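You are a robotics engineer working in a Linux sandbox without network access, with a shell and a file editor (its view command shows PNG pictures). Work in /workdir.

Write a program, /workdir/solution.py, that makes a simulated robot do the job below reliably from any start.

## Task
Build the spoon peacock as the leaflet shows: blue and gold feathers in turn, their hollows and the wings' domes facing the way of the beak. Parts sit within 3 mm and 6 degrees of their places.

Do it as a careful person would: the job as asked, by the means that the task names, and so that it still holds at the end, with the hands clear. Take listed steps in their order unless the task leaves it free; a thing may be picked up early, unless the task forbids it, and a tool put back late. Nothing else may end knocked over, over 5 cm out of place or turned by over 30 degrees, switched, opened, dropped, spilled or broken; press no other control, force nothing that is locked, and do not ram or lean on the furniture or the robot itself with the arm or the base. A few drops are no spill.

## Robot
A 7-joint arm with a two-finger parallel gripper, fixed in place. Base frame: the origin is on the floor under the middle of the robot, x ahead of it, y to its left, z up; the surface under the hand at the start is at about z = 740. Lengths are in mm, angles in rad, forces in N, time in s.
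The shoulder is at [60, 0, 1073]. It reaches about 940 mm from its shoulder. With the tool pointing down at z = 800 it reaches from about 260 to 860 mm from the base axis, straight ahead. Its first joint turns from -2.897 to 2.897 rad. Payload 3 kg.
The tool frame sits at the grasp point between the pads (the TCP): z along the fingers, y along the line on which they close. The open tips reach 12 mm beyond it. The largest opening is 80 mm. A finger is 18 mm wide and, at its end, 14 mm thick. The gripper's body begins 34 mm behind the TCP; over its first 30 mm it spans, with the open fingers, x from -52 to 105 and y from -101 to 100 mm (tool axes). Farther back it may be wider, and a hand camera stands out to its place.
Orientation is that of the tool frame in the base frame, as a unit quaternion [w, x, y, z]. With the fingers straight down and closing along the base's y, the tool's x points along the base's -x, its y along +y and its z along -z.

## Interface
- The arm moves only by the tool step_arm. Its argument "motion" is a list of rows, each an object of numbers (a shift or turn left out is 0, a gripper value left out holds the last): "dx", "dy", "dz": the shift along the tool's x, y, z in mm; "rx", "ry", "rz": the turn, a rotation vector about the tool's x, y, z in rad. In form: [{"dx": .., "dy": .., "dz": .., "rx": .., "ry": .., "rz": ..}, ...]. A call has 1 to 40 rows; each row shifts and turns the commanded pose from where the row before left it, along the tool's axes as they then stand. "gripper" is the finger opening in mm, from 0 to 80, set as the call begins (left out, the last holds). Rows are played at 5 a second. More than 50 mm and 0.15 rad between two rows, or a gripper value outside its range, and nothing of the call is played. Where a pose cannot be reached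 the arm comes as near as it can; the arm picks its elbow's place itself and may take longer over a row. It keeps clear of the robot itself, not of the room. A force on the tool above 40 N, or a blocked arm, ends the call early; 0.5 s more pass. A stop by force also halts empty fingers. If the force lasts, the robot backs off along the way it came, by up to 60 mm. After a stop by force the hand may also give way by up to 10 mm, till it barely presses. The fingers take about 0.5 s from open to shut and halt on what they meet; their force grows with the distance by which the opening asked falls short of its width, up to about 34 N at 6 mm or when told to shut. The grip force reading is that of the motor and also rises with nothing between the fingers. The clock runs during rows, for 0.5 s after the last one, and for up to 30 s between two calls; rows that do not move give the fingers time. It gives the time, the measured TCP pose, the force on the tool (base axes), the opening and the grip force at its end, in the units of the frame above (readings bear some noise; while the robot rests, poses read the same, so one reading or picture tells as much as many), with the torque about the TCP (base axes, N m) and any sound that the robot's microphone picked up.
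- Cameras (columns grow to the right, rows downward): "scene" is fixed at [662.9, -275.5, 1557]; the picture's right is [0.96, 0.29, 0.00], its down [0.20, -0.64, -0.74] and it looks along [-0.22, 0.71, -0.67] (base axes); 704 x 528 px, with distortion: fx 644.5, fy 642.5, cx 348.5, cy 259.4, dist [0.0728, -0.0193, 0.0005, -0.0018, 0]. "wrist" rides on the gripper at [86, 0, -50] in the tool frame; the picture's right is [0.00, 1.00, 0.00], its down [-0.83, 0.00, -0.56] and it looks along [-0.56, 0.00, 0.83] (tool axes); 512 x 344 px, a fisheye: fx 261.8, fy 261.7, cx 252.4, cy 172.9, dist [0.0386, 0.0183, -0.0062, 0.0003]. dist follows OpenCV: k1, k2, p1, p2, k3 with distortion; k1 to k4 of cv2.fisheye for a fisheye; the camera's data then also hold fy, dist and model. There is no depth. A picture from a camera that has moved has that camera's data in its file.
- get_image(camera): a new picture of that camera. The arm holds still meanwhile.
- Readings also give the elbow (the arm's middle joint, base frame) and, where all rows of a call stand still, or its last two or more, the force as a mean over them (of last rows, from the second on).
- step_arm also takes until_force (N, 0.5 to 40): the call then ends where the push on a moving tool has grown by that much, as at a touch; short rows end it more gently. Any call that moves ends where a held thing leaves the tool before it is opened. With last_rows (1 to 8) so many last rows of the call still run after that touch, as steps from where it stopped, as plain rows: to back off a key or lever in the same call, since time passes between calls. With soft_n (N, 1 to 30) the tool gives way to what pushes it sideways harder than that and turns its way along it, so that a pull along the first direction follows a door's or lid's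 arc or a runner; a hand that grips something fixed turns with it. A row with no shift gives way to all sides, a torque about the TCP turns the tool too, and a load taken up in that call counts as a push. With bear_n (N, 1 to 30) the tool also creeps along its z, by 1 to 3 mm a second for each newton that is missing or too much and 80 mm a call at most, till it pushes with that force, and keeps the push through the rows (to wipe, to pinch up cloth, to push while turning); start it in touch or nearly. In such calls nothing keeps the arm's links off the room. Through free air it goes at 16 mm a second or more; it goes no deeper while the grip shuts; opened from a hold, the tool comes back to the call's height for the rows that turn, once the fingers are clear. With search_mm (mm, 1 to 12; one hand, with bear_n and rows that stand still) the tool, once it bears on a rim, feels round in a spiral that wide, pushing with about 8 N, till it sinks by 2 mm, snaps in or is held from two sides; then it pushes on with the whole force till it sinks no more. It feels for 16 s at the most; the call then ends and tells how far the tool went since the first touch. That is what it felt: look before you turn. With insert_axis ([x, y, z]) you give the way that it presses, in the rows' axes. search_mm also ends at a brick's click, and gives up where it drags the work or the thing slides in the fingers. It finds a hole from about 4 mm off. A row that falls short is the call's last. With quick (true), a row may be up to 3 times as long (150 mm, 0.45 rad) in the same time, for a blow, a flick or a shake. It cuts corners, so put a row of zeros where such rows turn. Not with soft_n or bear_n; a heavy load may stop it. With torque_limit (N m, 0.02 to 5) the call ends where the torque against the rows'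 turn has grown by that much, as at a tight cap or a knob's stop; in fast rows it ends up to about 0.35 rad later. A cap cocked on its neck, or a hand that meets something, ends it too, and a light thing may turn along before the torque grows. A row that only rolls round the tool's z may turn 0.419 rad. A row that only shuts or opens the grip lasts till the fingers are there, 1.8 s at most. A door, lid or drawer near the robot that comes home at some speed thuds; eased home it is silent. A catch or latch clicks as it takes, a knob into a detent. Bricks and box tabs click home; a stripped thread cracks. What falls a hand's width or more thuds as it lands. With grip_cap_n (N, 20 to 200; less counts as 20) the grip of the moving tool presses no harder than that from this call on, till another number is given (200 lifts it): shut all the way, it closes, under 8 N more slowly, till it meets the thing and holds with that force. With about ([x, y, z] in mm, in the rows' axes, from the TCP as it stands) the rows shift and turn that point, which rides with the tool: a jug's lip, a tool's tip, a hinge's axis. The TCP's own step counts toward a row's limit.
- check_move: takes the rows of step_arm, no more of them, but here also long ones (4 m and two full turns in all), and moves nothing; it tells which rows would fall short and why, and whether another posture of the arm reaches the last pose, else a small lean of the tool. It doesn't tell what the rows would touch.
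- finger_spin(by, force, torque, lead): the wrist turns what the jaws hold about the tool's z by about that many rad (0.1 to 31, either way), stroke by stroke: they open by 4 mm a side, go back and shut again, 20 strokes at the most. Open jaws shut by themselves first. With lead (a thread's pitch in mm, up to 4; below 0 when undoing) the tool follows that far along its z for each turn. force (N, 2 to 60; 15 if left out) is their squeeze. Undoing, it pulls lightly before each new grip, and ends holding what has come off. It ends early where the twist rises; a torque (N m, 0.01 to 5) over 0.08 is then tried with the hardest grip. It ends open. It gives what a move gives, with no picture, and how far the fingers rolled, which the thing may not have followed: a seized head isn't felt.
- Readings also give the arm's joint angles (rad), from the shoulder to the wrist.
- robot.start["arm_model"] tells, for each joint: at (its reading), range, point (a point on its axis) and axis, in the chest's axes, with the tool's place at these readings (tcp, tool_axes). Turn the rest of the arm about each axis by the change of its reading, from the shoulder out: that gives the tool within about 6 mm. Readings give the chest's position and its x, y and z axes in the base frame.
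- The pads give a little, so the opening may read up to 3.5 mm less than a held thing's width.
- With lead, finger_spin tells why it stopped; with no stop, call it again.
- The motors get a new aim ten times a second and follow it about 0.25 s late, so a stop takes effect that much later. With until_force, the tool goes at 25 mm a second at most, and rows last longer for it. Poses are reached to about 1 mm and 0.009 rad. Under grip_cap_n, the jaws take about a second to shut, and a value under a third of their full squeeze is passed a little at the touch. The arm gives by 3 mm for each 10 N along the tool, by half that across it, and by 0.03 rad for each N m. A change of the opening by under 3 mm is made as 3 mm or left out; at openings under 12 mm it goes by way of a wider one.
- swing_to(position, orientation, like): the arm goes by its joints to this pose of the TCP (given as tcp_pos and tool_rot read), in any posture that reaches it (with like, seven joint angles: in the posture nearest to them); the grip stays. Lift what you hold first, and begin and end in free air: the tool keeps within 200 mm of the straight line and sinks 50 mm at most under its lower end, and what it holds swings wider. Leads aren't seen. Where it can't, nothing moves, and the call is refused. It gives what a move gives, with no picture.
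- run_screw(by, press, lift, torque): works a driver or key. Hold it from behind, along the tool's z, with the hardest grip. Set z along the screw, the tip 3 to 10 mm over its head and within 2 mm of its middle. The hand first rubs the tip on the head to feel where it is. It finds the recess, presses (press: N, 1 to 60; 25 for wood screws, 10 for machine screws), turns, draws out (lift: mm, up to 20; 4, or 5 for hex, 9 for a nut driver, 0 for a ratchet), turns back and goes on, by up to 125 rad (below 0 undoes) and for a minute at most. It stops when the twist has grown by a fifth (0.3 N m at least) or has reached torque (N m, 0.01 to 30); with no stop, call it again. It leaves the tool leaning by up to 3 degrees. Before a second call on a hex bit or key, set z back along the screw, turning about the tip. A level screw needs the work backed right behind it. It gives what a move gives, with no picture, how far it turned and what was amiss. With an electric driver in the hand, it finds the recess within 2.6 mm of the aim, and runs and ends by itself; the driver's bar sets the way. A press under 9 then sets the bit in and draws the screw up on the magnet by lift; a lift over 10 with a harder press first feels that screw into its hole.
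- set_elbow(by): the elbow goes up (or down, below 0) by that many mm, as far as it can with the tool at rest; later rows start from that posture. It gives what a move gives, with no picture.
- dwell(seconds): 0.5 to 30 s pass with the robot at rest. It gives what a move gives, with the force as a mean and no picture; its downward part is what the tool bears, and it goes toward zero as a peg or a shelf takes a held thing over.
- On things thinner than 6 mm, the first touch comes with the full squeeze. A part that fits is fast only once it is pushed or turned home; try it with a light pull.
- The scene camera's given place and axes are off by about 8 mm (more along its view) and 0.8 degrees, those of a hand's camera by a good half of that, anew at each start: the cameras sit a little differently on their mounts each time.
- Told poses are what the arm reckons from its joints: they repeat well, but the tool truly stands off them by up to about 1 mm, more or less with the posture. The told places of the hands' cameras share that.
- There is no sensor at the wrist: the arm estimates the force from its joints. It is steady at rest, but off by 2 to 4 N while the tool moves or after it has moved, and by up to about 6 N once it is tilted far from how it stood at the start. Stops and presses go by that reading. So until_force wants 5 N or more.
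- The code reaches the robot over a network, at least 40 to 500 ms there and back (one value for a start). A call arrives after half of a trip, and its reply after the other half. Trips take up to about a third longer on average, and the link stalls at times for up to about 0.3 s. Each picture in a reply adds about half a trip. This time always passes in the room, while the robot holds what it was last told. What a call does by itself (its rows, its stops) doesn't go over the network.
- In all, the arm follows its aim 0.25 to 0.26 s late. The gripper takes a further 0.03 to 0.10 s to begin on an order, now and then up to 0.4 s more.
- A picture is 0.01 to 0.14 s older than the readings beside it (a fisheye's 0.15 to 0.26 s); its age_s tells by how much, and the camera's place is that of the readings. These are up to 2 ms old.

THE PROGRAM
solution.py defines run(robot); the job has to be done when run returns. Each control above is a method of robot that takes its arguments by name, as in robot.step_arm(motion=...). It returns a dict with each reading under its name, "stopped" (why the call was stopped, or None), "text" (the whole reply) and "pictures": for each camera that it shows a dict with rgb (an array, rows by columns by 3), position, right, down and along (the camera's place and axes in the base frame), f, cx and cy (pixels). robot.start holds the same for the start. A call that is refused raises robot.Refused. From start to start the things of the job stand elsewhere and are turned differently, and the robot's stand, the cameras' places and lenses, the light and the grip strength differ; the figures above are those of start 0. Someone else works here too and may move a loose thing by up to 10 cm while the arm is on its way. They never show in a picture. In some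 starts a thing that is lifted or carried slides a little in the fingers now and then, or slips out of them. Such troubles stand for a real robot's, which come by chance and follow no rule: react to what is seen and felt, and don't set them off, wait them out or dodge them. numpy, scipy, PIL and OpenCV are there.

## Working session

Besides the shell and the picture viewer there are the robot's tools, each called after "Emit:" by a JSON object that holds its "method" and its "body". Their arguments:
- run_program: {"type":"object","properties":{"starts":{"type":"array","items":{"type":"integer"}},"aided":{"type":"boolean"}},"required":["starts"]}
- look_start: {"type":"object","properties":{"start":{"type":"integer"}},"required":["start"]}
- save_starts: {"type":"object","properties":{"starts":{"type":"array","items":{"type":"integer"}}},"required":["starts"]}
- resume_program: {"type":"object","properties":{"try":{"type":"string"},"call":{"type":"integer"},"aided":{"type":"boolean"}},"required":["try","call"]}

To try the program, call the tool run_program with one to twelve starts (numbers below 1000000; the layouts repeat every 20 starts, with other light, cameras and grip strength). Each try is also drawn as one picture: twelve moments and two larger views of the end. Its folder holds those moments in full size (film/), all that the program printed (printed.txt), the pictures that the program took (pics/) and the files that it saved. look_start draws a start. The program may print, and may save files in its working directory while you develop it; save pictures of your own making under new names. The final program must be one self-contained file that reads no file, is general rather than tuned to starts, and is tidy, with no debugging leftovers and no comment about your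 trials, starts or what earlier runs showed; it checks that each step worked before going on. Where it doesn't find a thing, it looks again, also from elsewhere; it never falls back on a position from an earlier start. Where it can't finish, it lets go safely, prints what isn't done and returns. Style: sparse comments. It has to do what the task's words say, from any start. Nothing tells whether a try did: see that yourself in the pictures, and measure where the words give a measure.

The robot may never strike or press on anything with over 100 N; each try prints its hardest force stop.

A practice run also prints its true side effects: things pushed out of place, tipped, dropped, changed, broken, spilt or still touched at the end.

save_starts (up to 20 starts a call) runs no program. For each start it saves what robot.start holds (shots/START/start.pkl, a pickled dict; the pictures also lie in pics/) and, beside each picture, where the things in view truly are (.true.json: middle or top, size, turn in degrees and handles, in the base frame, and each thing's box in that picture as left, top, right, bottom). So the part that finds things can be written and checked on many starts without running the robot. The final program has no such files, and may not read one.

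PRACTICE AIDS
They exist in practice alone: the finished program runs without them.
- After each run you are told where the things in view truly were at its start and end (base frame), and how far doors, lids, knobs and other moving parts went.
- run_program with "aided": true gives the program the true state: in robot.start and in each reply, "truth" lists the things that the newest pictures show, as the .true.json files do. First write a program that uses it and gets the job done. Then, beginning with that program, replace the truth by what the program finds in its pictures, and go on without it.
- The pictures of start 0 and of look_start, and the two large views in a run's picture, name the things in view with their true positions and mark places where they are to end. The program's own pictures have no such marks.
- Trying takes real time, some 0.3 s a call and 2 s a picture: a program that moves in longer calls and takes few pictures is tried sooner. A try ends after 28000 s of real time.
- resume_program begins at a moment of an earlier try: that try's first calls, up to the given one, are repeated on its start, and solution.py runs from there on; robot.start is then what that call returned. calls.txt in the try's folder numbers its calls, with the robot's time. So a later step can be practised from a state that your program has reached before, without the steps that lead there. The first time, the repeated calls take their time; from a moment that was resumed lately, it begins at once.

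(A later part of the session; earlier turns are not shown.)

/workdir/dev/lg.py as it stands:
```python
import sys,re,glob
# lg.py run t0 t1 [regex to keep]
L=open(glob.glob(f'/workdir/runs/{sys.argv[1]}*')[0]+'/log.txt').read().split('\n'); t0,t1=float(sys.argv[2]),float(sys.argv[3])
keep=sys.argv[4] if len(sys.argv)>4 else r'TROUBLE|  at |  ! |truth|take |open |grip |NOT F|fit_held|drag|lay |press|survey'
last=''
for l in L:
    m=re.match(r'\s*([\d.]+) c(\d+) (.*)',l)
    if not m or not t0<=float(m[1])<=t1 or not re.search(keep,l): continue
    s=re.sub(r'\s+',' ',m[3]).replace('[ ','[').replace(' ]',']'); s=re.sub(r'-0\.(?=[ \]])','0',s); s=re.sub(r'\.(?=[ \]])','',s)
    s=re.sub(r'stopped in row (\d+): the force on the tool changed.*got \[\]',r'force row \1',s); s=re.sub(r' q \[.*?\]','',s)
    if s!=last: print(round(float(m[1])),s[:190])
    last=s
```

Emit:
{"method": "run_program", "body": {"starts": [409,401,412,413,414,415,416,417,418,419,429,449]}}

```text
start 409: the program ran to its end; ended at 2000 s after 1062 calls; force stops 1, the hardest at 40 N; side effects: peacock neck on the floor; peacock crest on the floor; picture: runs/039_start409/film.png
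truly, at the start (base frame, mm): peacock plinth middle [625.0, 107.0, 780.0], turned -109.0 degrees; tail fan middle [562.0, -430.0, 803.0], turned -98.0 degrees; blue feather middle [402.0, 163.0, 812.0], turned -53.0 degrees; gold feather middle [353.0, 95.0, 812.0], turned -53.0 degrees; blue feather middle [432.0, 123.0, 812.0], turned -53.0 degrees; gold feather middle [383.0, 55.0, 812.0], turned -53.0 degrees; blue feather middle [462.0, 83.0, 812.0], turned -53.0 degrees; gold feather middle [413.0, 15.0, 812.0], turned -53.0 degrees; blue feather middle [492.0, 43.0, 812.0], turned -53.0 degrees; leg tube middle [501.0, -396.0, 777.0], turned -98.0 degrees; leg tube middle [494.0, -446.0, 777.0], turned -98.0 degrees; peacock body middle [557.0, -318.0, 795.0], turned -98.0 degrees; wing middle [434.0, -291.0, 785.0], turned -98.0 degrees; wing middle [426.0, -346.0, 785.0], turned -98.0 degrees; peacock neck middle [339.0, -436.0, 747.0], turned -145.0 degrees; crest middle [424.0, -396.0, 769.0], turned -98.0 degrees
truly, at the end (base frame, mm): peacock plinth middle [625.0, 107.0, 780.0], turned -109.0 degrees; tail fan middle [662.0, 94.0, 821.0], turned -109.0 degrees; blue feather middle [635.0, 14.0, 865.0], turned -109.0 degrees; gold feather middle [644.0, 34.0, 888.0], turned -109.0 degrees; blue feather middle [692.0, 173.0, 865.0], turned -109.0 degrees; gold feather middle [686.0, 152.0, 888.0], turned -109.0 degrees; blue feather middle [652.0, 60.0, 904.0], turned -109.0 degrees; gold feather middle [667.0, 92.0, 910.0], turned -109.0 degrees; blue feather middle [677.0, 126.0, 904.0], turned -109.0 degrees; leg tube middle [614.0, 124.0, 785.0], turned -112.0 degrees; leg tube middle [606.0, 100.0, 785.0], turned -110.0 degrees; peacock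 body middle [610.0, 112.0, 837.0], turned -109.0 degrees; wing middle [632.0, 155.0, 880.0], turned -109.0 degrees; wing middle [601.0, 65.0, 880.0], turned -109.0 degrees; feather block middle [410.0, 75.0, 750.0], turned -53.0 degrees
the gold feather seems to have slid in the fingers
the blue feather seems to have slid in the fingers
the wing slipped out of the fingers
the crest seems to have slid in the fingers
the crest is not where it was put
the crest was not found
Not in place: crest
seated 14 real 1872 pictures 413

start 401: the program ran to its end; ended at 903 s after 549 calls; force stops 0; side effects: none; picture: runs/039_start401/film.png
truly, at the start (base frame, mm): peacock plinth middle [571.0, -95.0, 780.0], turned 28.0 degrees; tail fan middle [598.0, -373.0, 803.0], turned -88.0 degrees; blue feather middle [498.0, 217.0, 812.0], turned -60.0 degrees; gold feather middle [441.0, 156.0, 812.0], turned -60.0 degrees; blue feather middle [523.0, 174.0, 812.0], turned -60.0 degrees; gold feather middle [466.0, 112.0, 812.0], turned -60.0 degrees; blue feather middle [548.0, 131.0, 812.0], turned -60.0 degrees; gold feather middle [491.0, 69.0, 812.0], turned -60.0 degrees; blue feather middle [573.0, 87.0, 812.0], turned -60.0 degrees; leg tube middle [533.0, -350.0, 777.0], turned -88.0 degrees; leg tube middle [534.0, -400.0, 777.0], turned -88.0 degrees; peacock body middle [575.0, -264.0, 795.0], turned -88.0 degrees; wing middle [450.0, -258.0, 785.0], turned -88.0 degrees; wing middle [451.0, -313.0, 785.0], turned -88.0 degrees; peacock neck middle [361.0, -124.0, 747.0], turned 123.0 degrees; crest middle [457.0, -363.0, 769.0], turned -88.0 degrees
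truly, at the end (base frame, mm): peacock plinth middle [572.0, -95.0, 780.0], turned -75.0 degrees; tail fan middle [609.0, -86.0, 821.0], turned -76.0 degrees; blue feather middle [591.0, -3.0, 865.0], turned -76.0 degrees; gold feather middle [597.0, -24.0, 888.0], turned -76.0 degrees; blue feather middle [633.0, -167.0, 865.0], turned -76.0 degrees; gold feather middle [627.0, -146.0, 888.0], turned -76.0 degrees; blue feather middle [604.0, -51.0, 904.0], turned -76.0 degrees; gold feather middle [615.0, -84.0, 910.0], turned -76.0 degrees; blue feather middle [621.0, -119.0, 904.0], turned -76.0 degrees; leg tube middle [554.0, -88.0, 785.0], turned -75.0 degrees; leg tube middle [560.0, -111.0, 785.0], turned -83.0 degrees; peacock body middle [556.0, -100.0, 837.0], turned -75.0 degrees; wing middle [550.0, -52.0, 880.0], turned -77.0 degrees; wing middle [574.0, -144.0, 880.0], turned -73.0 degrees; peacock neck middle [520.0, -110.0, 904.0], turned -75.0 degrees; crest middle [522.0, -109.0, 969.0], turned -75.0 degrees
the gold feather seems to have slid in the fingers
the neck slipped out of the fingers
The peacock is built.
seated 15 real 941 pictures 183

start 412: the program ran to its end; ended at 884 s after 545 calls; force stops 0; side effects: none; picture: runs/039_start412/film.png
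truly, at the start (base frame, mm): peacock plinth middle [415.0, -124.0, 780.0], turned -59.0 degrees; tail fan middle [528.0, -427.0, 803.0], turned -80.0 degrees; blue feather middle [596.0, 206.0, 812.0], turned -96.0 degrees; gold feather middle [514.0, 189.0, 812.0], turned -96.0 degrees; blue feather middle [591.0, 156.0, 812.0], turned -96.0 degrees; gold feather middle [509.0, 140.0, 812.0], turned -96.0 degrees; blue feather middle [586.0, 106.0, 812.0], turned -96.0 degrees; gold feather middle [504.0, 90.0, 812.0], turned -96.0 degrees; blue feather middle [580.0, 56.0, 812.0], turned -96.0 degrees; leg tube middle [459.0, -413.0, 777.0], turned -80.0 degrees; leg tube middle [468.0, -463.0, 777.0], turned -80.0 degrees; peacock body middle [489.0, -322.0, 795.0], turned -80.0 degrees; wing middle [364.0, -334.0, 785.0], turned -80.0 degrees; wing middle [373.0, -388.0, 785.0], turned -80.0 degrees; peacock neck middle [547.0, -187.0, 747.0], turned 44.0 degrees; crest middle [387.0, -437.0, 769.0], turned -80.0 degrees
truly, at the end (base frame, mm): peacock plinth middle [476.0, -65.0, 780.0], turned -121.0 degrees; tail fan middle [509.0, -85.0, 821.0], turned -122.0 degrees; blue feather middle [556.0, -14.0, 865.0], turned -122.0 degrees; gold feather middle [545.0, -33.0, 888.0], turned -122.0 degrees; blue feather middle [467.0, -159.0, 865.0], turned -122.0 degrees; gold feather middle [478.0, -140.0, 888.0], turned -122.0 degrees; blue feather middle [530.0, -57.0, 904.0], turned -122.0 degrees; gold feather middle [514.0, -87.0, 910.0], turned -122.0 degrees; blue feather middle [492.0, -116.0, 904.0], turned -122.0 degrees; leg tube middle [456.0, -67.0, 785.0], turned -122.0 degrees; peacock body middle [462.0, -56.0, 837.0], turned -121.0 degrees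; wing middle [493.0, -19.0, 881.0], turned -124.0 degrees; wing middle [442.0, -100.0, 880.0], turned -119.0 degrees; peacock neck middle [430.0, -36.0, 904.0], turned -121.0 degrees; crest middle [432.0, -37.0, 969.0], turned -121.0 degrees; parts block middle [450.0, -394.0, 765.0], turned -80.0 degrees
The peacock is built.
seated 15 real 949 pictures 176

start 413: the program ran to its end; ended at 1097 s after 541 calls; force stops 0; side effects: none; picture: runs/039_start413/film.png
truly, at the start (base frame, mm): peacock plinth middle [417.0, 340.0, 780.0], turned -91.0 degrees; tail fan middle [731.0, 221.0, 803.0], turned -49.0 degrees; blue feather middle [342.0, 688.0, 812.0], turned -61.0 degrees; gold feather middle [285.0, 627.0, 812.0], turned -61.0 degrees; blue feather middle [367.0, 644.0, 812.0], turned -61.0 degrees; gold feather middle [309.0, 583.0, 812.0], turned -61.0 degrees; blue feather middle [391.0, 601.0, 812.0], turned -61.0 degrees; gold feather middle [334.0, 540.0, 812.0], turned -61.0 degrees; blue feather middle [416.0, 557.0, 812.0], turned -61.0 degrees; leg tube middle [666.0, 196.0, 777.0], turned -49.0 degrees; leg tube middle [699.0, 159.0, 777.0], turned -49.0 degrees; peacock body middle [643.0, 290.0, 795.0], turned -49.0 degrees; wing middle [543.0, 214.0, 785.0], turned -49.0 degrees; wing middle [579.0, 173.0, 785.0], turned -49.0 degrees; peacock neck middle [482.0, 79.0, 747.0], turned 5.0 degrees; crest middle [616.0, 139.0, 769.0], turned -49.0 degrees
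truly, at the end (base frame, mm): peacock plinth middle [399.0, 381.0, 780.0], turned -55.0 degrees; tail fan middle [430.0, 404.0, 821.0], turned -55.0 degrees; blue feather middle [383.0, 474.0, 865.0], turned -55.0 degrees; gold feather middle [396.0, 457.0, 888.0], turned -55.0 degrees; blue feather middle [481.0, 336.0, 865.0], turned -55.0 degrees; gold feather middle [468.0, 354.0, 888.0], turned -55.0 degrees; blue feather middle [412.0, 434.0, 904.0], turned -55.0 degrees; gold feather middle [433.0, 406.0, 910.0], turned -55.0 degrees; blue feather middle [452.0, 377.0, 904.0], turned -55.0 degrees; leg tube middle [393.0, 362.0, 785.0], turned -55.0 degrees; peacock body middle [385.0, 372.0, 837.0], turned -55.0 degrees; wing middle [363.0, 414.0, 880.0], turned -57.0 degrees; wing middle [417.0, 336.0, 880.0], turned -53.0 degrees; peacock neck middle [354.0, 350.0, 904.0], turned -55.0 degrees; crest middle [358.0, 352.0, 969.0], turned -55.0 degrees
The peacock is built.
seated 15 real 1044 pictures 176

start 414: the program ran to its end; ended at 1254 s after 634 calls; force stops 1, the hardest at 44 N; side effects: none; picture: runs/039_start414/film.png
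truly, at the start (base frame, mm): peacock plinth middle [407.0, 440.0, 780.0], turned 133.0 degrees; tail fan middle [730.0, 368.0, 803.0], turned -39.0 degrees; blue feather middle [231.0, 716.0, 812.0], turned -36.0 degrees; gold feather middle [205.0, 637.0, 812.0], turned -36.0 degrees; blue feather middle [272.0, 687.0, 812.0], turned -36.0 degrees; gold feather middle [245.0, 608.0, 812.0], turned -36.0 degrees; blue feather middle [312.0, 658.0, 812.0], turned -36.0 degrees; gold feather middle [285.0, 578.0, 812.0], turned -36.0 degrees; blue feather middle [353.0, 628.0, 812.0], turned -36.0 degrees; leg tube middle [670.0, 333.0, 777.0], turned -39.0 degrees; leg tube middle [709.0, 302.0, 777.0], turned -39.0 degrees; peacock body middle [632.0, 422.0, 795.0], turned -39.0 degrees; wing middle [546.0, 330.0, 785.0], turned -39.0 degrees; wing middle [589.0, 296.0, 785.0], turned -39.0 degrees; peacock neck middle [614.0, 134.0, 747.0], turned 110.0 degrees; crest middle [630.0, 268.0, 769.0], turned -39.0 degrees
truly, at the end (base frame, mm): peacock plinth middle [368.0, 440.0, 780.0], turned -32.0 degrees; tail fan middle [388.0, 473.0, 821.0], turned -32.0 degrees; blue feather middle [317.0, 519.0, 865.0], turned -32.0 degrees; gold feather middle [336.0, 508.0, 888.0], turned -32.0 degrees; blue feather middle [461.0, 430.0, 865.0], turned -32.0 degrees; gold feather middle [443.0, 442.0, 888.0], turned -32.0 degrees; blue feather middle [360.0, 494.0, 904.0], turned -32.0 degrees; gold feather middle [391.0, 477.0, 910.0], turned -32.0 degrees; blue feather middle [419.0, 456.0, 904.0], turned -32.0 degrees; leg tube middle [349.0, 433.0, 785.0], turned -31.0 degrees; peacock body middle [359.0, 426.0, 837.0], turned -32.0 degrees; wing middle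 [322.0, 457.0, 881.0], turned -34.0 degrees; wing middle [402.0, 405.0, 880.0], turned -29.0 degrees; peacock neck middle [339.0, 394.0, 904.0], turned -32.0 degrees; crest middle [341.0, 397.0, 969.0], turned -32.0 degrees
the blue feather seems to have slid in the fingers
the wing did not go in
the neck slipped out of the fingers
The peacock is built.
seated 15 real 1209 pictures 215

start 415: the program ran to its end; ended at 951 s after 550 calls; force stops 1, the hardest at 44 N; side effects: none; picture: runs/039_start415/film.png
truly, at the start (base frame, mm): peacock plinth middle [507.0, 300.0, 780.0], turned -90.0 degrees; tail fan middle [845.0, 178.0, 803.0], turned -39.0 degrees; blue feather middle [340.0, 553.0, 812.0], turned -75.0 degrees; gold feather middle [269.0, 509.0, 812.0], turned -75.0 degrees; blue feather middle [353.0, 505.0, 812.0], turned -75.0 degrees; gold feather middle [282.0, 461.0, 812.0], turned -75.0 degrees; blue feather middle [365.0, 457.0, 812.0], turned -75.0 degrees; gold feather middle [294.0, 412.0, 812.0], turned -75.0 degrees; blue feather middle [378.0, 408.0, 812.0], turned -75.0 degrees; leg tube middle [785.0, 143.0, 777.0], turned -39.0 degrees; leg tube middle [824.0, 111.0, 777.0], turned -39.0 degrees; peacock body middle [747.0, 231.0, 795.0], turned -39.0 degrees; wing middle [661.0, 140.0, 785.0], turned -39.0 degrees; wing middle [703.0, 106.0, 785.0], turned -39.0 degrees; peacock neck middle [591.0, 306.0, 747.0], turned 6.0 degrees; crest middle [745.0, 78.0, 769.0], turned -39.0 degrees
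truly, at the end (base frame, mm): peacock plinth middle [469.0, 301.0, 780.0], turned -81.0 degrees; tail fan middle [507.0, 307.0, 821.0], turned -81.0 degrees; blue feather middle [496.0, 391.0, 865.0], turned -81.0 degrees; gold feather middle [500.0, 369.0, 888.0], turned -81.0 degrees; blue feather middle [522.0, 223.0, 865.0], turned -82.0 degrees; gold feather middle [519.0, 245.0, 888.0], turned -82.0 degrees; blue feather middle [504.0, 342.0, 904.0], turned -81.0 degrees; gold feather middle [512.0, 307.0, 910.0], turned -81.0 degrees; blue feather middle [515.0, 273.0, 904.0], turned -82.0 degrees; leg tube middle [455.0, 286.0, 785.0], turned -81.0 degrees; peacock body middle [452.0, 298.0, 837.0], turned -81.0 degrees; wing middle [450.0, 346.0, 880.0], turned -83.0 degrees; wing middle [465.0, 252.0, 880.0], turned -79.0 degrees; peacock neck middle [415.0, 292.0, 904.0], turned -81.0 degrees; crest middle [418.0, 293.0, 969.0], turned -83.0 degrees; feather block middle [315.0, 469.0, 750.0], turned -75.0 degrees
The peacock is built.
seated 15 real 967 pictures 182

start 416: the program ran to its end; ended at 933 s after 524 calls; force stops 0; side effects: none; picture: runs/039_start416/film.png
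truly, at the start (base frame, mm): peacock plinth middle [582.0, 441.0, 780.0], turned -163.0 degrees; tail fan middle [831.0, 282.0, 803.0], turned -39.0 degrees; blue feather middle [348.0, 727.0, 812.0], turned -23.0 degrees; gold feather middle [339.0, 644.0, 812.0], turned -23.0 degrees; blue feather middle [394.0, 707.0, 812.0], turned -23.0 degrees; gold feather middle [385.0, 624.0, 812.0], turned -23.0 degrees; blue feather middle [440.0, 687.0, 812.0], turned -23.0 degrees; gold feather middle [431.0, 604.0, 812.0], turned -23.0 degrees; blue feather middle [486.0, 668.0, 812.0], turned -23.0 degrees; leg tube middle [771.0, 248.0, 777.0], turned -39.0 degrees; leg tube middle [810.0, 216.0, 777.0], turned -39.0 degrees; peacock body middle [733.0, 336.0, 795.0], turned -39.0 degrees; wing middle [646.0, 245.0, 785.0], turned -39.0 degrees; wing middle [689.0, 210.0, 785.0], turned -39.0 degrees; peacock neck middle [556.0, 226.0, 747.0], turned 40.0 degrees; crest middle [731.0, 182.0, 769.0], turned -39.0 degrees
truly, at the end (base frame, mm): peacock plinth middle [484.0, 442.0, 780.0], turned -56.0 degrees; tail fan middle [515.0, 464.0, 821.0], turned -56.0 degrees; blue feather middle [470.0, 535.0, 865.0], turned -56.0 degrees; gold feather middle [482.0, 517.0, 888.0], turned -56.0 degrees; blue feather middle [565.0, 395.0, 865.0], turned -56.0 degrees; gold feather middle [553.0, 413.0, 888.0], turned -56.0 degrees; blue feather middle [498.0, 494.0, 904.0], turned -56.0 degrees; gold feather middle [518.0, 466.0, 910.0], turned -56.0 degrees; blue feather middle [537.0, 436.0, 904.0], turned -56.0 degrees; leg tube middle [464.0, 443.0, 785.0], turned -58.0 degrees; leg tube middle [478.0, 423.0, 785.0], turned -58.0 degrees; peacock body middle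 [470.0, 432.0, 837.0], turned -56.0 degrees; wing middle [448.0, 475.0, 880.0], turned -58.0 degrees; wing middle [501.0, 396.0, 880.0], turned -53.0 degrees; peacock neck middle [439.0, 411.0, 904.0], turned -56.0 degrees; crest middle [442.0, 413.0, 969.0], turned -52.0 degrees
The peacock is built.
seated 15 real 972 pictures 172

start 417: the program ran to its end; ended at 941 s after 558 calls; force stops 0; side effects: none; picture: runs/039_start417/film.png
truly, at the start (base frame, mm): peacock plinth middle [578.0, 380.0, 780.0], turned 128.0 degrees; tail fan middle [789.0, 152.0, 803.0], turned -53.0 degrees; blue feather middle [330.0, 596.0, 812.0], turned -54.0 degrees; gold feather middle [280.0, 528.0, 812.0], turned -54.0 degrees; blue feather middle [359.0, 556.0, 812.0], turned -54.0 degrees; gold feather middle [310.0, 488.0, 812.0], turned -54.0 degrees; blue feather middle [389.0, 515.0, 812.0], turned -54.0 degrees; gold feather middle [339.0, 448.0, 812.0], turned -54.0 degrees; blue feather middle [419.0, 475.0, 812.0], turned -54.0 degrees; leg tube middle [722.0, 132.0, 777.0], turned -53.0 degrees; leg tube middle [753.0, 93.0, 777.0], turned -53.0 degrees; peacock body middle [706.0, 227.0, 795.0], turned -53.0 degrees; wing middle [601.0, 159.0, 785.0], turned -53.0 degrees; wing middle [634.0, 115.0, 785.0], turned -53.0 degrees; peacock neck middle [785.0, 331.0, 747.0], turned -70.0 degrees; crest middle [668.0, 78.0, 769.0], turned -53.0 degrees
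truly, at the end (base frame, mm): peacock plinth middle [579.0, 380.0, 780.0], turned -49.0 degrees; tail fan middle [608.0, 405.0, 821.0], turned -49.0 degrees; blue feather middle [554.0, 470.0, 866.0], turned -49.0 degrees; gold feather middle [569.0, 454.0, 889.0], turned -49.0 degrees; blue feather middle [666.0, 343.0, 864.0], turned -49.0 degrees; gold feather middle [651.0, 358.0, 888.0], turned -49.0 degrees; blue feather middle [587.0, 432.0, 904.0], turned -49.0 degrees; gold feather middle [612.0, 407.0, 910.0], turned -49.0 degrees; blue feather middle [634.0, 380.0, 903.0], turned -49.0 degrees; leg tube middle [559.0, 379.0, 785.0], turned -48.0 degrees; leg tube middle [574.0, 360.0, 785.0], turned -49.0 degrees; peacock body middle [566.0, 369.0, 837.0], turned -49.0 degrees; wing middle [539.0, 408.0, 880.0], turned -51.0 degrees; wing middle [602.0, 337.0, 880.0], turned -47.0 degrees; peacock neck middle [538.0, 344.0, 904.0], turned -49.0 degrees; crest middle [541.0, 346.0, 969.0], turned -49.0 degrees
the gold feather seems to have slid in the fingers
The peacock is built.
seated 15 real 984 pictures 185

start 418: the program ran to its end; ended at 878 s after 518 calls; force stops 1, the hardest at 40 N; side effects: none; picture: runs/039_start418/film.png
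truly, at the start (base frame, mm): peacock plinth middle [492.0, 111.0, 780.0], turned -2.0 degrees; tail fan middle [661.0, -192.0, 803.0], turned -87.0 degrees; blue feather middle [474.0, 372.0, 812.0], turned -93.0 degrees; gold feather middle [392.0, 351.0, 812.0], turned -93.0 degrees; blue feather middle [471.0, 322.0, 812.0], turned -93.0 degrees; gold feather middle [389.0, 301.0, 812.0], turned -93.0 degrees; blue feather middle [468.0, 272.0, 812.0], turned -93.0 degrees; gold feather middle [387.0, 251.0, 812.0], turned -93.0 degrees; blue feather middle [465.0, 222.0, 812.0], turned -93.0 degrees; leg tube middle [595.0, -171.0, 777.0], turned -87.0 degrees; leg tube middle [598.0, -221.0, 777.0], turned -87.0 degrees; peacock body middle [635.0, -83.0, 795.0], turned -87.0 degrees; wing middle [509.0, -81.0, 785.0], turned -87.0 degrees; wing middle [512.0, -136.0, 785.0], turned -87.0 degrees; peacock neck middle [399.0, -241.0, 747.0], turned 133.0 degrees; crest middle [520.0, -185.0, 769.0], turned -87.0 degrees
truly, at the end (base frame, mm): peacock plinth middle [594.0, 92.0, 780.0], turned -73.0 degrees; tail fan middle [630.0, 103.0, 821.0], turned -74.0 degrees; blue feather middle [609.0, 184.0, 865.0], turned -74.0 degrees; gold feather middle [615.0, 163.0, 889.0], turned -74.0 degrees; blue feather middle [656.0, 22.0, 865.0], turned -74.0 degrees; gold feather middle [651.0, 43.0, 888.0], turned -74.0 degrees; blue feather middle [623.0, 136.0, 904.0], turned -74.0 degrees; gold feather middle [635.0, 103.0, 910.0], turned -74.0 degrees; blue feather middle [643.0, 69.0, 904.0], turned -74.0 degrees; leg tube middle [575.0, 99.0, 785.0], turned -72.0 degrees; peacock body middle [578.0, 87.0, 837.0], turned -73.0 degrees; wing middle [571.0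, 135.0, 881.0], turned -75.0 degrees; wing middle [597.0, 43.0, 880.0], turned -71.0 degrees; peacock neck middle [541.0, 76.0, 904.0], turned -73.0 degrees; crest middle [545.0, 77.0, 969.0], turned -73.0 degrees; feather block middle [424.0, 299.0, 750.0], turned -94.0 degrees
The peacock is built.
seated 15 real 919 pictures 171

start 419: the program ran to its end; ended at 974 s after 615 calls; force stops 0; side effects: none; picture: runs/039_start419/film.png
truly, at the start (base frame, mm): peacock plinth middle [467.0, 444.0, 780.0], turned 32.0 degrees; tail fan middle [670.0, 266.0, 803.0], turned -48.0 degrees; blue feather middle [261.0, 616.0, 812.0], turned -46.0 degrees; gold feather middle [221.0, 542.0, 812.0], turned -46.0 degrees; blue feather middle [296.0, 580.0, 812.0], turned -46.0 degrees; gold feather middle [256.0, 507.0, 812.0], turned -46.0 degrees; blue feather middle [331.0, 544.0, 812.0], turned -46.0 degrees; gold feather middle [291.0, 471.0, 812.0], turned -46.0 degrees; blue feather middle [366.0, 508.0, 812.0], turned -46.0 degrees; leg tube middle [605.0, 241.0, 777.0], turned -48.0 degrees; leg tube middle [639.0, 204.0, 777.0], turned -48.0 degrees; peacock body middle [581.0, 334.0, 795.0], turned -48.0 degrees; wing middle [482.0, 257.0, 785.0], turned -48.0 degrees; wing middle [519.0, 216.0, 785.0], turned -48.0 degrees; peacock neck middle [369.0, 280.0, 747.0], turned -145.0 degrees; crest middle [556.0, 182.0, 769.0], turned -48.0 degrees
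truly, at the end (base frame, mm): peacock plinth middle [491.0, 424.0, 780.0], turned -42.0 degrees; tail fan middle [516.0, 452.0, 821.0], turned -41.0 degrees; blue feather middle [454.0, 510.0, 865.0], turned -41.0 degrees; gold feather middle [470.0, 496.0, 888.0], turned -41.0 degrees; blue feather middle [581.0, 398.0, 865.0], turned -41.0 degrees; gold feather middle [564.0, 412.0, 888.0], turned -41.0 degrees; blue feather middle [492.0, 478.0, 904.0], turned -41.0 degrees; gold feather middle [519.0, 456.0, 910.0], turned -41.0 degrees; blue feather middle [544.0, 432.0, 904.0], turned -41.0 degrees; leg tube middle [471.0, 420.0, 785.0], turned -41.0 degrees; leg tube middle [489.0, 404.0, 785.0], turned -41.0 degrees; peacock body middle [479.0, 411.0, 837.0], turned -42.0 degrees; wing middle [447.0, 447.0, 880.0], turned -44.0 degrees; wing middle [519.0, 384.0, 880.0], turned -39.0 degrees; peacock neck middle [454.0, 383.0, 904.0], turned -42.0 degrees; crest middle [456.0, 387.0, 969.0], turned -44.0 degrees
the gold feather seems to have slid in the fingers
the blue feather seems to have slid in the fingers
the blue feather did not go in
the neck seems to have slid in the fingers
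the neck did not go in
The peacock is built.
seated 15 real 1016 pictures 206

start 429: the program ran to its end; ended at 899 s after 504 calls; force stops 0; side effects: none; picture: runs/039_start429/film.png
truly, at the start (base frame, mm): peacock plinth middle [625.0, 107.0, 780.0], turned -109.0 degrees; tail fan middle [562.0, -430.0, 803.0], turned -98.0 degrees; blue feather middle [402.0, 163.0, 812.0], turned -53.0 degrees; gold feather middle [353.0, 95.0, 812.0], turned -53.0 degrees; blue feather middle [432.0, 123.0, 812.0], turned -53.0 degrees; gold feather middle [383.0, 55.0, 812.0], turned -53.0 degrees; blue feather middle [462.0, 83.0, 812.0], turned -53.0 degrees; gold feather middle [413.0, 15.0, 812.0], turned -53.0 degrees; blue feather middle [492.0, 43.0, 812.0], turned -53.0 degrees; leg tube middle [501.0, -396.0, 777.0], turned -98.0 degrees; leg tube middle [494.0, -446.0, 777.0], turned -98.0 degrees; peacock body middle [557.0, -318.0, 795.0], turned -98.0 degrees; wing middle [434.0, -291.0, 785.0], turned -98.0 degrees; wing middle [426.0, -346.0, 785.0], turned -98.0 degrees; peacock neck middle [339.0, -436.0, 747.0], turned -145.0 degrees; crest middle [424.0, -396.0, 769.0], turned -98.0 degrees
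truly, at the end (base frame, mm): peacock plinth middle [626.0, 107.0, 780.0], turned -109.0 degrees; tail fan middle [663.0, 95.0, 821.0], turned -109.0 degrees; blue feather middle [636.0, 14.0, 865.0], turned -109.0 degrees; gold feather middle [644.0, 35.0, 888.0], turned -109.0 degrees; blue feather middle [693.0, 174.0, 865.0], turned -110.0 degrees; gold feather middle [686.0, 153.0, 888.0], turned -109.0 degrees; blue feather middle [653.0, 61.0, 904.0], turned -109.0 degrees; gold feather middle [667.0, 93.0, 910.0], turned -109.0 degrees; blue feather middle [677.0, 127.0, 904.0], turned -109.0 degrees; leg tube middle [615.0, 124.0, 785.0], turned -109.0 degrees; leg tube middle [607.0, 101.0, 785.0], turned -109.0 degrees; peacock body middle [611.0, 112.0, 837.0], turned -109.0 degrees; wing middle [631.0, 156.0, 880.0], turned -111.0 degrees; wing middle [600.0, 65.0, 880.0], turned -107.0 degrees; peacock neck middle [575.0, 125.0, 904.0], turned -109.0 degrees; crest middle [579.0, 123.0, 969.0], turned -109.0 degrees
The peacock is built.
seated 15 real 983 pictures 169

start 449: the program ran to its end; ended at 991 s after 499 calls; force stops 0; side effects: none; picture: runs/039_start449/film.png
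truly, at the start (base frame, mm): peacock plinth middle [625.0, 107.0, 780.0], turned -109.0 degrees; tail fan middle [562.0, -430.0, 803.0], turned -98.0 degrees; blue feather middle [402.0, 163.0, 812.0], turned -53.0 degrees; gold feather middle [353.0, 95.0, 812.0], turned -53.0 degrees; blue feather middle [432.0, 123.0, 812.0], turned -53.0 degrees; gold feather middle [383.0, 55.0, 812.0], turned -53.0 degrees; blue feather middle [462.0, 83.0, 812.0], turned -53.0 degrees; gold feather middle [413.0, 15.0, 812.0], turned -53.0 degrees; blue feather middle [492.0, 43.0, 812.0], turned -53.0 degrees; leg tube middle [501.0, -396.0, 777.0], turned -98.0 degrees; leg tube middle [494.0, -446.0, 777.0], turned -98.0 degrees; peacock body middle [557.0, -318.0, 795.0], turned -98.0 degrees; wing middle [434.0, -291.0, 785.0], turned -98.0 degrees; wing middle [426.0, -346.0, 785.0], turned -98.0 degrees; peacock neck middle [339.0, -436.0, 747.0], turned -145.0 degrees; crest middle [424.0, -396.0, 769.0], turned -98.0 degrees
truly, at the end (base frame, mm): peacock plinth middle [626.0, 107.0, 780.0], turned -109.0 degrees; tail fan middle [662.0, 95.0, 821.0], turned -108.0 degrees; blue feather middle [638.0, 14.0, 865.0], turned -109.0 degrees; gold feather middle [644.0, 35.0, 889.0], turned -109.0 degrees; blue feather middle [692.0, 174.0, 865.0], turned -108.0 degrees; gold feather middle [684.0, 154.0, 888.0], turned -108.0 degrees; blue feather middle [654.0, 61.0, 904.0], turned -109.0 degrees; gold feather middle [667.0, 93.0, 910.0], turned -108.0 degrees; blue feather middle [676.0, 128.0, 904.0], turned -108.0 degrees; leg tube middle [615.0, 124.0, 785.0], turned -109.0 degrees; leg tube middle [607.0, 101.0, 785.0], turned -109.0 degrees; peacock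 body middle [610.0, 113.0, 837.0], turned -109.0 degrees; wing middle [630.0, 156.0, 880.0], turned -111.0 degrees; wing middle [600.0, 66.0, 880.0], turned -107.0 degrees; peacock neck middle [574.0, 125.0, 904.0], turned -109.0 degrees; crest middle [577.0, 125.0, 969.0], turned -109.0 degrees
the blue feather seems to have slid in the fingers
The peacock is built.
seated 15 real 1035 pictures 173
```

```bash
cd /workdir; python dev/lg.py 039_start409 780 2100 | cut -c1-220 | head -120
```

```text
801  grip 11 to block [-75 -70 4 0 0 180]
801 take wing 
813  ! force row 7 F [-0.1, -0.2, 1.3] open 49.8
818  open 34.4 err [-0.2 0 0.4 0 0 0] F [0.1 -0.1 0.9]
828  fit_held 0.2
828  open 34.2 vs grip [0 -0.2 0.8 -3.5 -0.1 0.6]
828  grip 24 to block [-75 -70 4 0 0 180]
838  fit_held 0.17
845  at [0.4 -0.2 9.8 -0.2 0 0.1] F [-4.9 0.9 2.3]
846  at [0.4 -0.2 7.3 -0.1 -0.1 0.1] F [-4.8 0.9 1.3]
870  grip 0 to body [-16.3 12.1 50.5 0 -45 0]
870 take wing 
885  open 34.2 err [0.1 0 0.4 0 -0.3 0] F [0.5 -0.9 0.7]
887  fit_held 0.53
901  fit_held 0.41
912  at [0.6 -0.2 10.8 0.1 -0.5 -0.6] F [1.1 -0.5 0.2]
914  at [-0.3 -0.3 1 0.7 -0.2 0.1] F [1.2 0 3.8]
934  grip 6 to rack [-75 40 4 0 0 180]
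934 take neck 
952  ! force row 8 F [-0.7, -2.6, 2.1] open 20.2
957  open 5.9 err [1.3 0 -1.9 0 0.1 0] F [-0.5 -2 0.4]
972  fit_held 2.62
972  open 5.9 vs grip [1.1 0.5 -2.2 -0.5 0.5 0.1]
972  grip 27 to rack [-75 40 4 0 0 180]
984  fit_held 1.39
995  at [0.1 0.1 9.3 -0.1 0.1 -0.4] F [-1.1 3.5 -0.9]
996  at [0.3 -0.1 2.8 -0.1 0.1 -0.3] F [-1.8 2.6 -1.2]
1010  grip 0 to body [0 -21.9 53 0 0 0]
1010 take neck 
1024  open 11.8 err [0.2 0 -0.1 0 -0.2 0] F [0.4 -0.8 0.5]
1037  fit_held 2.01
1046  at [-0.2 0.8 10.1 -0.4 -0.3 -0.4] F [-1 -0.1 0.4]
1048  at [-1 2.1 2.1 -1.3 0.1 -0.3] F [2.1 -0.7 11.4]
1049  at [-2.1 2.4 1.8 -1.6 0.1 -0.4] F [0.9 -1.1 22.4]
1058  grip 0 to neck [0 -4 88.5 0 0 0]
1058 take crest 
1072  open 4.0 err [0.1 0 0 0 -0.2 0] F [-0.5 -1.3 0.9]
1081  fit_held 9.13
1081 TROUBLE Trouble the crest seems to have slid in the fingers ['advance', 'insert'] [589.3 130.9 1015.5]
1091  fit_held 8.9
1091  open 4.0 vs grip [-0.1 0.3 9 0 0.3 -0.4]
1091  grip 6 to block [80 -70 4 0 0 0]
1104  at [-0.4 0.3 10.4 -0.1 0.1 0.1] F [0.2 0.5 0.4]
1106  at [-0.4 0.2 2.3 -0.1 0.1 0.1] F [-0.1 0.4 -0.1]
1119  grip 0 to neck [0 -4 88.5 0 0 0]
1119 take crest 
1130  open 4.0 err [-0.1 0 -0.6 0 -0.1 0] F [1.4 -0.3 0.6]
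1140  fit_held 0.43
1152  at [-1 -0.4 5.6 0.2 -1.1 2.3] F [0.2 0.4 0.7]
1153  at [0.3 -1.6 -0.1 2 -0.2 -2.2] F [1.3 -0.9 3.8]
1156  ! None ['heard: thud, thud, thud, thud'] F [0.0, -0.9, -0.8] open 16.0
1158  ! None ['heard: thud, thud, thud'] F [1.3, -1.3, -0.3] open 16.0
1165 TROUBLE Trouble the crest is not where it was put ['advance'] [568.1 96.8 1072.3]
1276 survey
```

View /workdir/runs/039_start409/film.png

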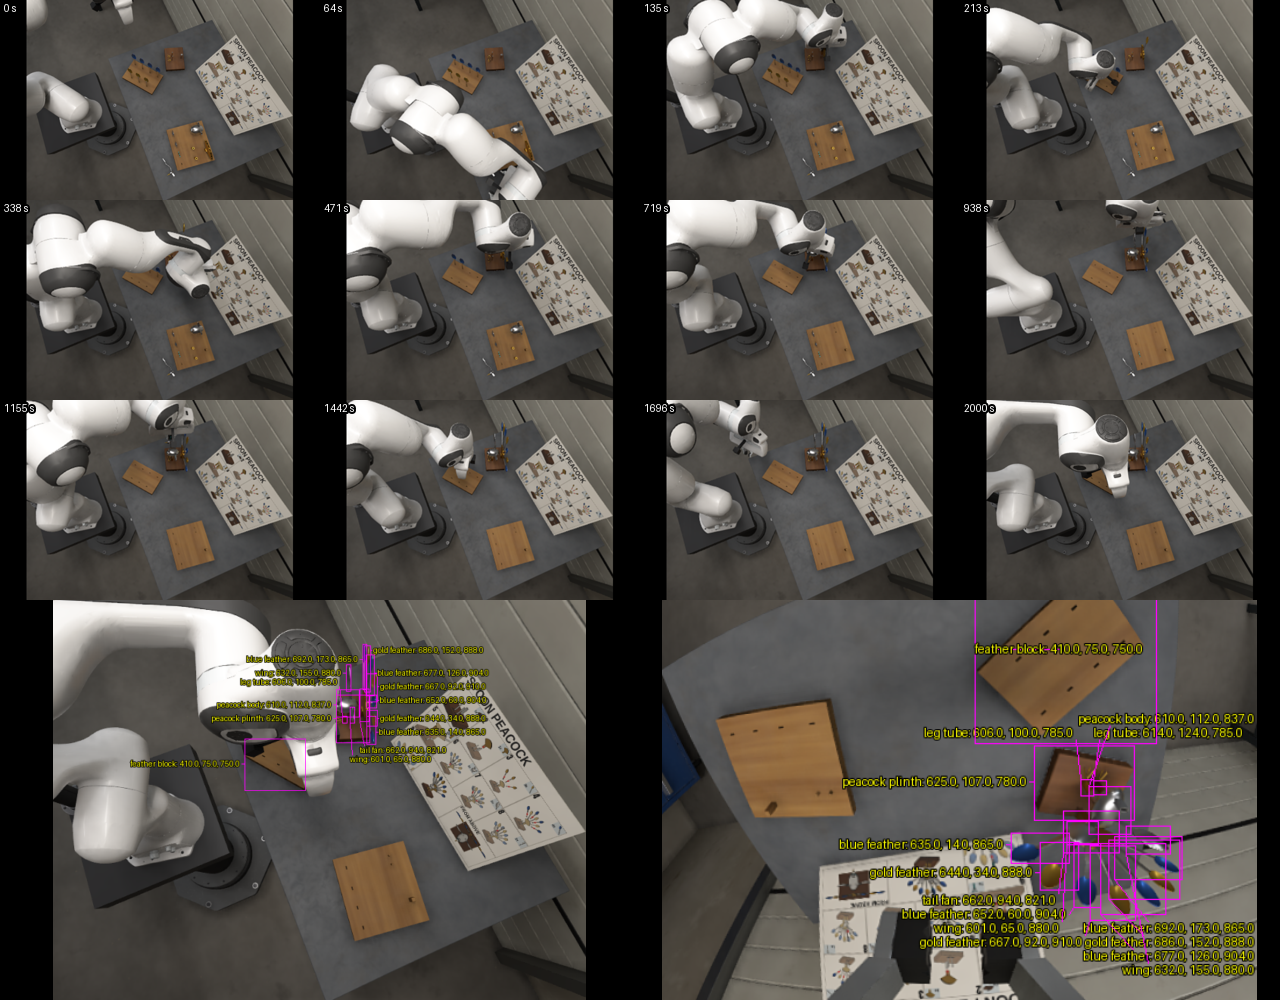

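```bash
cd /workdir; wc -l src/*; python dev/lg.py 039_start409 960 1165
```

```text
   111 src/a_geometry.py
   167 src/b_shapes.py
   344 src/c_arm.py
   209 src/d_eye.py
   146 src/e_survey.py
   163 src/f_parts.py
   313 src/g_job.py
   296 src/h_plan.py
   369 src/i_handle.py
  2118 total
972  fit_held 2.62
972  open 5.9 vs grip [1.1 0.5 -2.2 -0.5 0.5 0.1]
972  grip 27 to rack [-75 40 4 0 0 180]
984  fit_held 1.39
995  at [0.1 0.1 9.3 -0.1 0.1 -0.4] F [-1.1 3.5 -0.9]
996  at [0.3 -0.1 2.8 -0.1 0.1 -0.3] F [-1.8 2.6 -1.2]
1010  grip 0 to body [0 -21.9 53 0 0 0]
1010 take neck 
1024  open 11.8 err [0.2 0 -0.1 0 -0.2 0] F [0.4 -0.8 0.5]
1037  fit_held 2.01
1046  at [-0.2 0.8 10.1 -0.4 -0.3 -0.4] F [-1 -0.1 0.4]
1048  at [-1 2.1 2.1 -1.3 0.1 -0.3] F [2.1 -0.7 11.4]
1049  at [-2.1 2.4 1.8 -1.6 0.1 -0.4] F [0.9 -1.1 22.4]
1058  grip 0 to neck [0 -4 88.5 0 0 0]
1058 take crest 
1072  open 4.0 err [0.1 0 0 0 -0.2 0] F [-0.5 -1.3 0.9]
1081  fit_held 9.13
1081 TROUBLE Trouble the crest seems to have slid in the fingers ['advance', 'insert'] [589.3 130.9 1015.5]
1091  fit_held 8.9
1091  open 4.0 vs grip [-0.1 0.3 9 0 0.3 -0.4]
1091  grip 6 to block [80 -70 4 0 0 0]
1104  at [-0.4 0.3 10.4 -0.1 0.1 0.1] F [0.2 0.5 0.4]
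1106  at [-0.4 0.2 2.3 -0.1 0.1 0.1] F [-0.1 0.4 -0.1]
1119  grip 0 to neck [0 -4 88.5 0 0 0]
1119 take crest 
1130  open 4.0 err [-0.1 0 -0.6 0 -0.1 0] F [1.4 -0.3 0.6]
1140  fit_held 0.43
1152  at [-1 -0.4 5.6 0.2 -1.1 2.3] F [0.2 0.4 0.7]
1153  at [0.3 -1.6 -0.1 2 -0.2 -2.2] F [1.3 -0.9 3.8]
1156  ! None ['heard: thud, thud, thud, thud'] F [0.0, -0.9, -0.8] open 16.0
1158  ! None ['heard: thud, thud, thud'] F [1.3, -1.3, -0.3] open 16.0
1165 TROUBLE Trouble the crest is not where it was put ['advance'] [568.1 96.8 1072.3]
```

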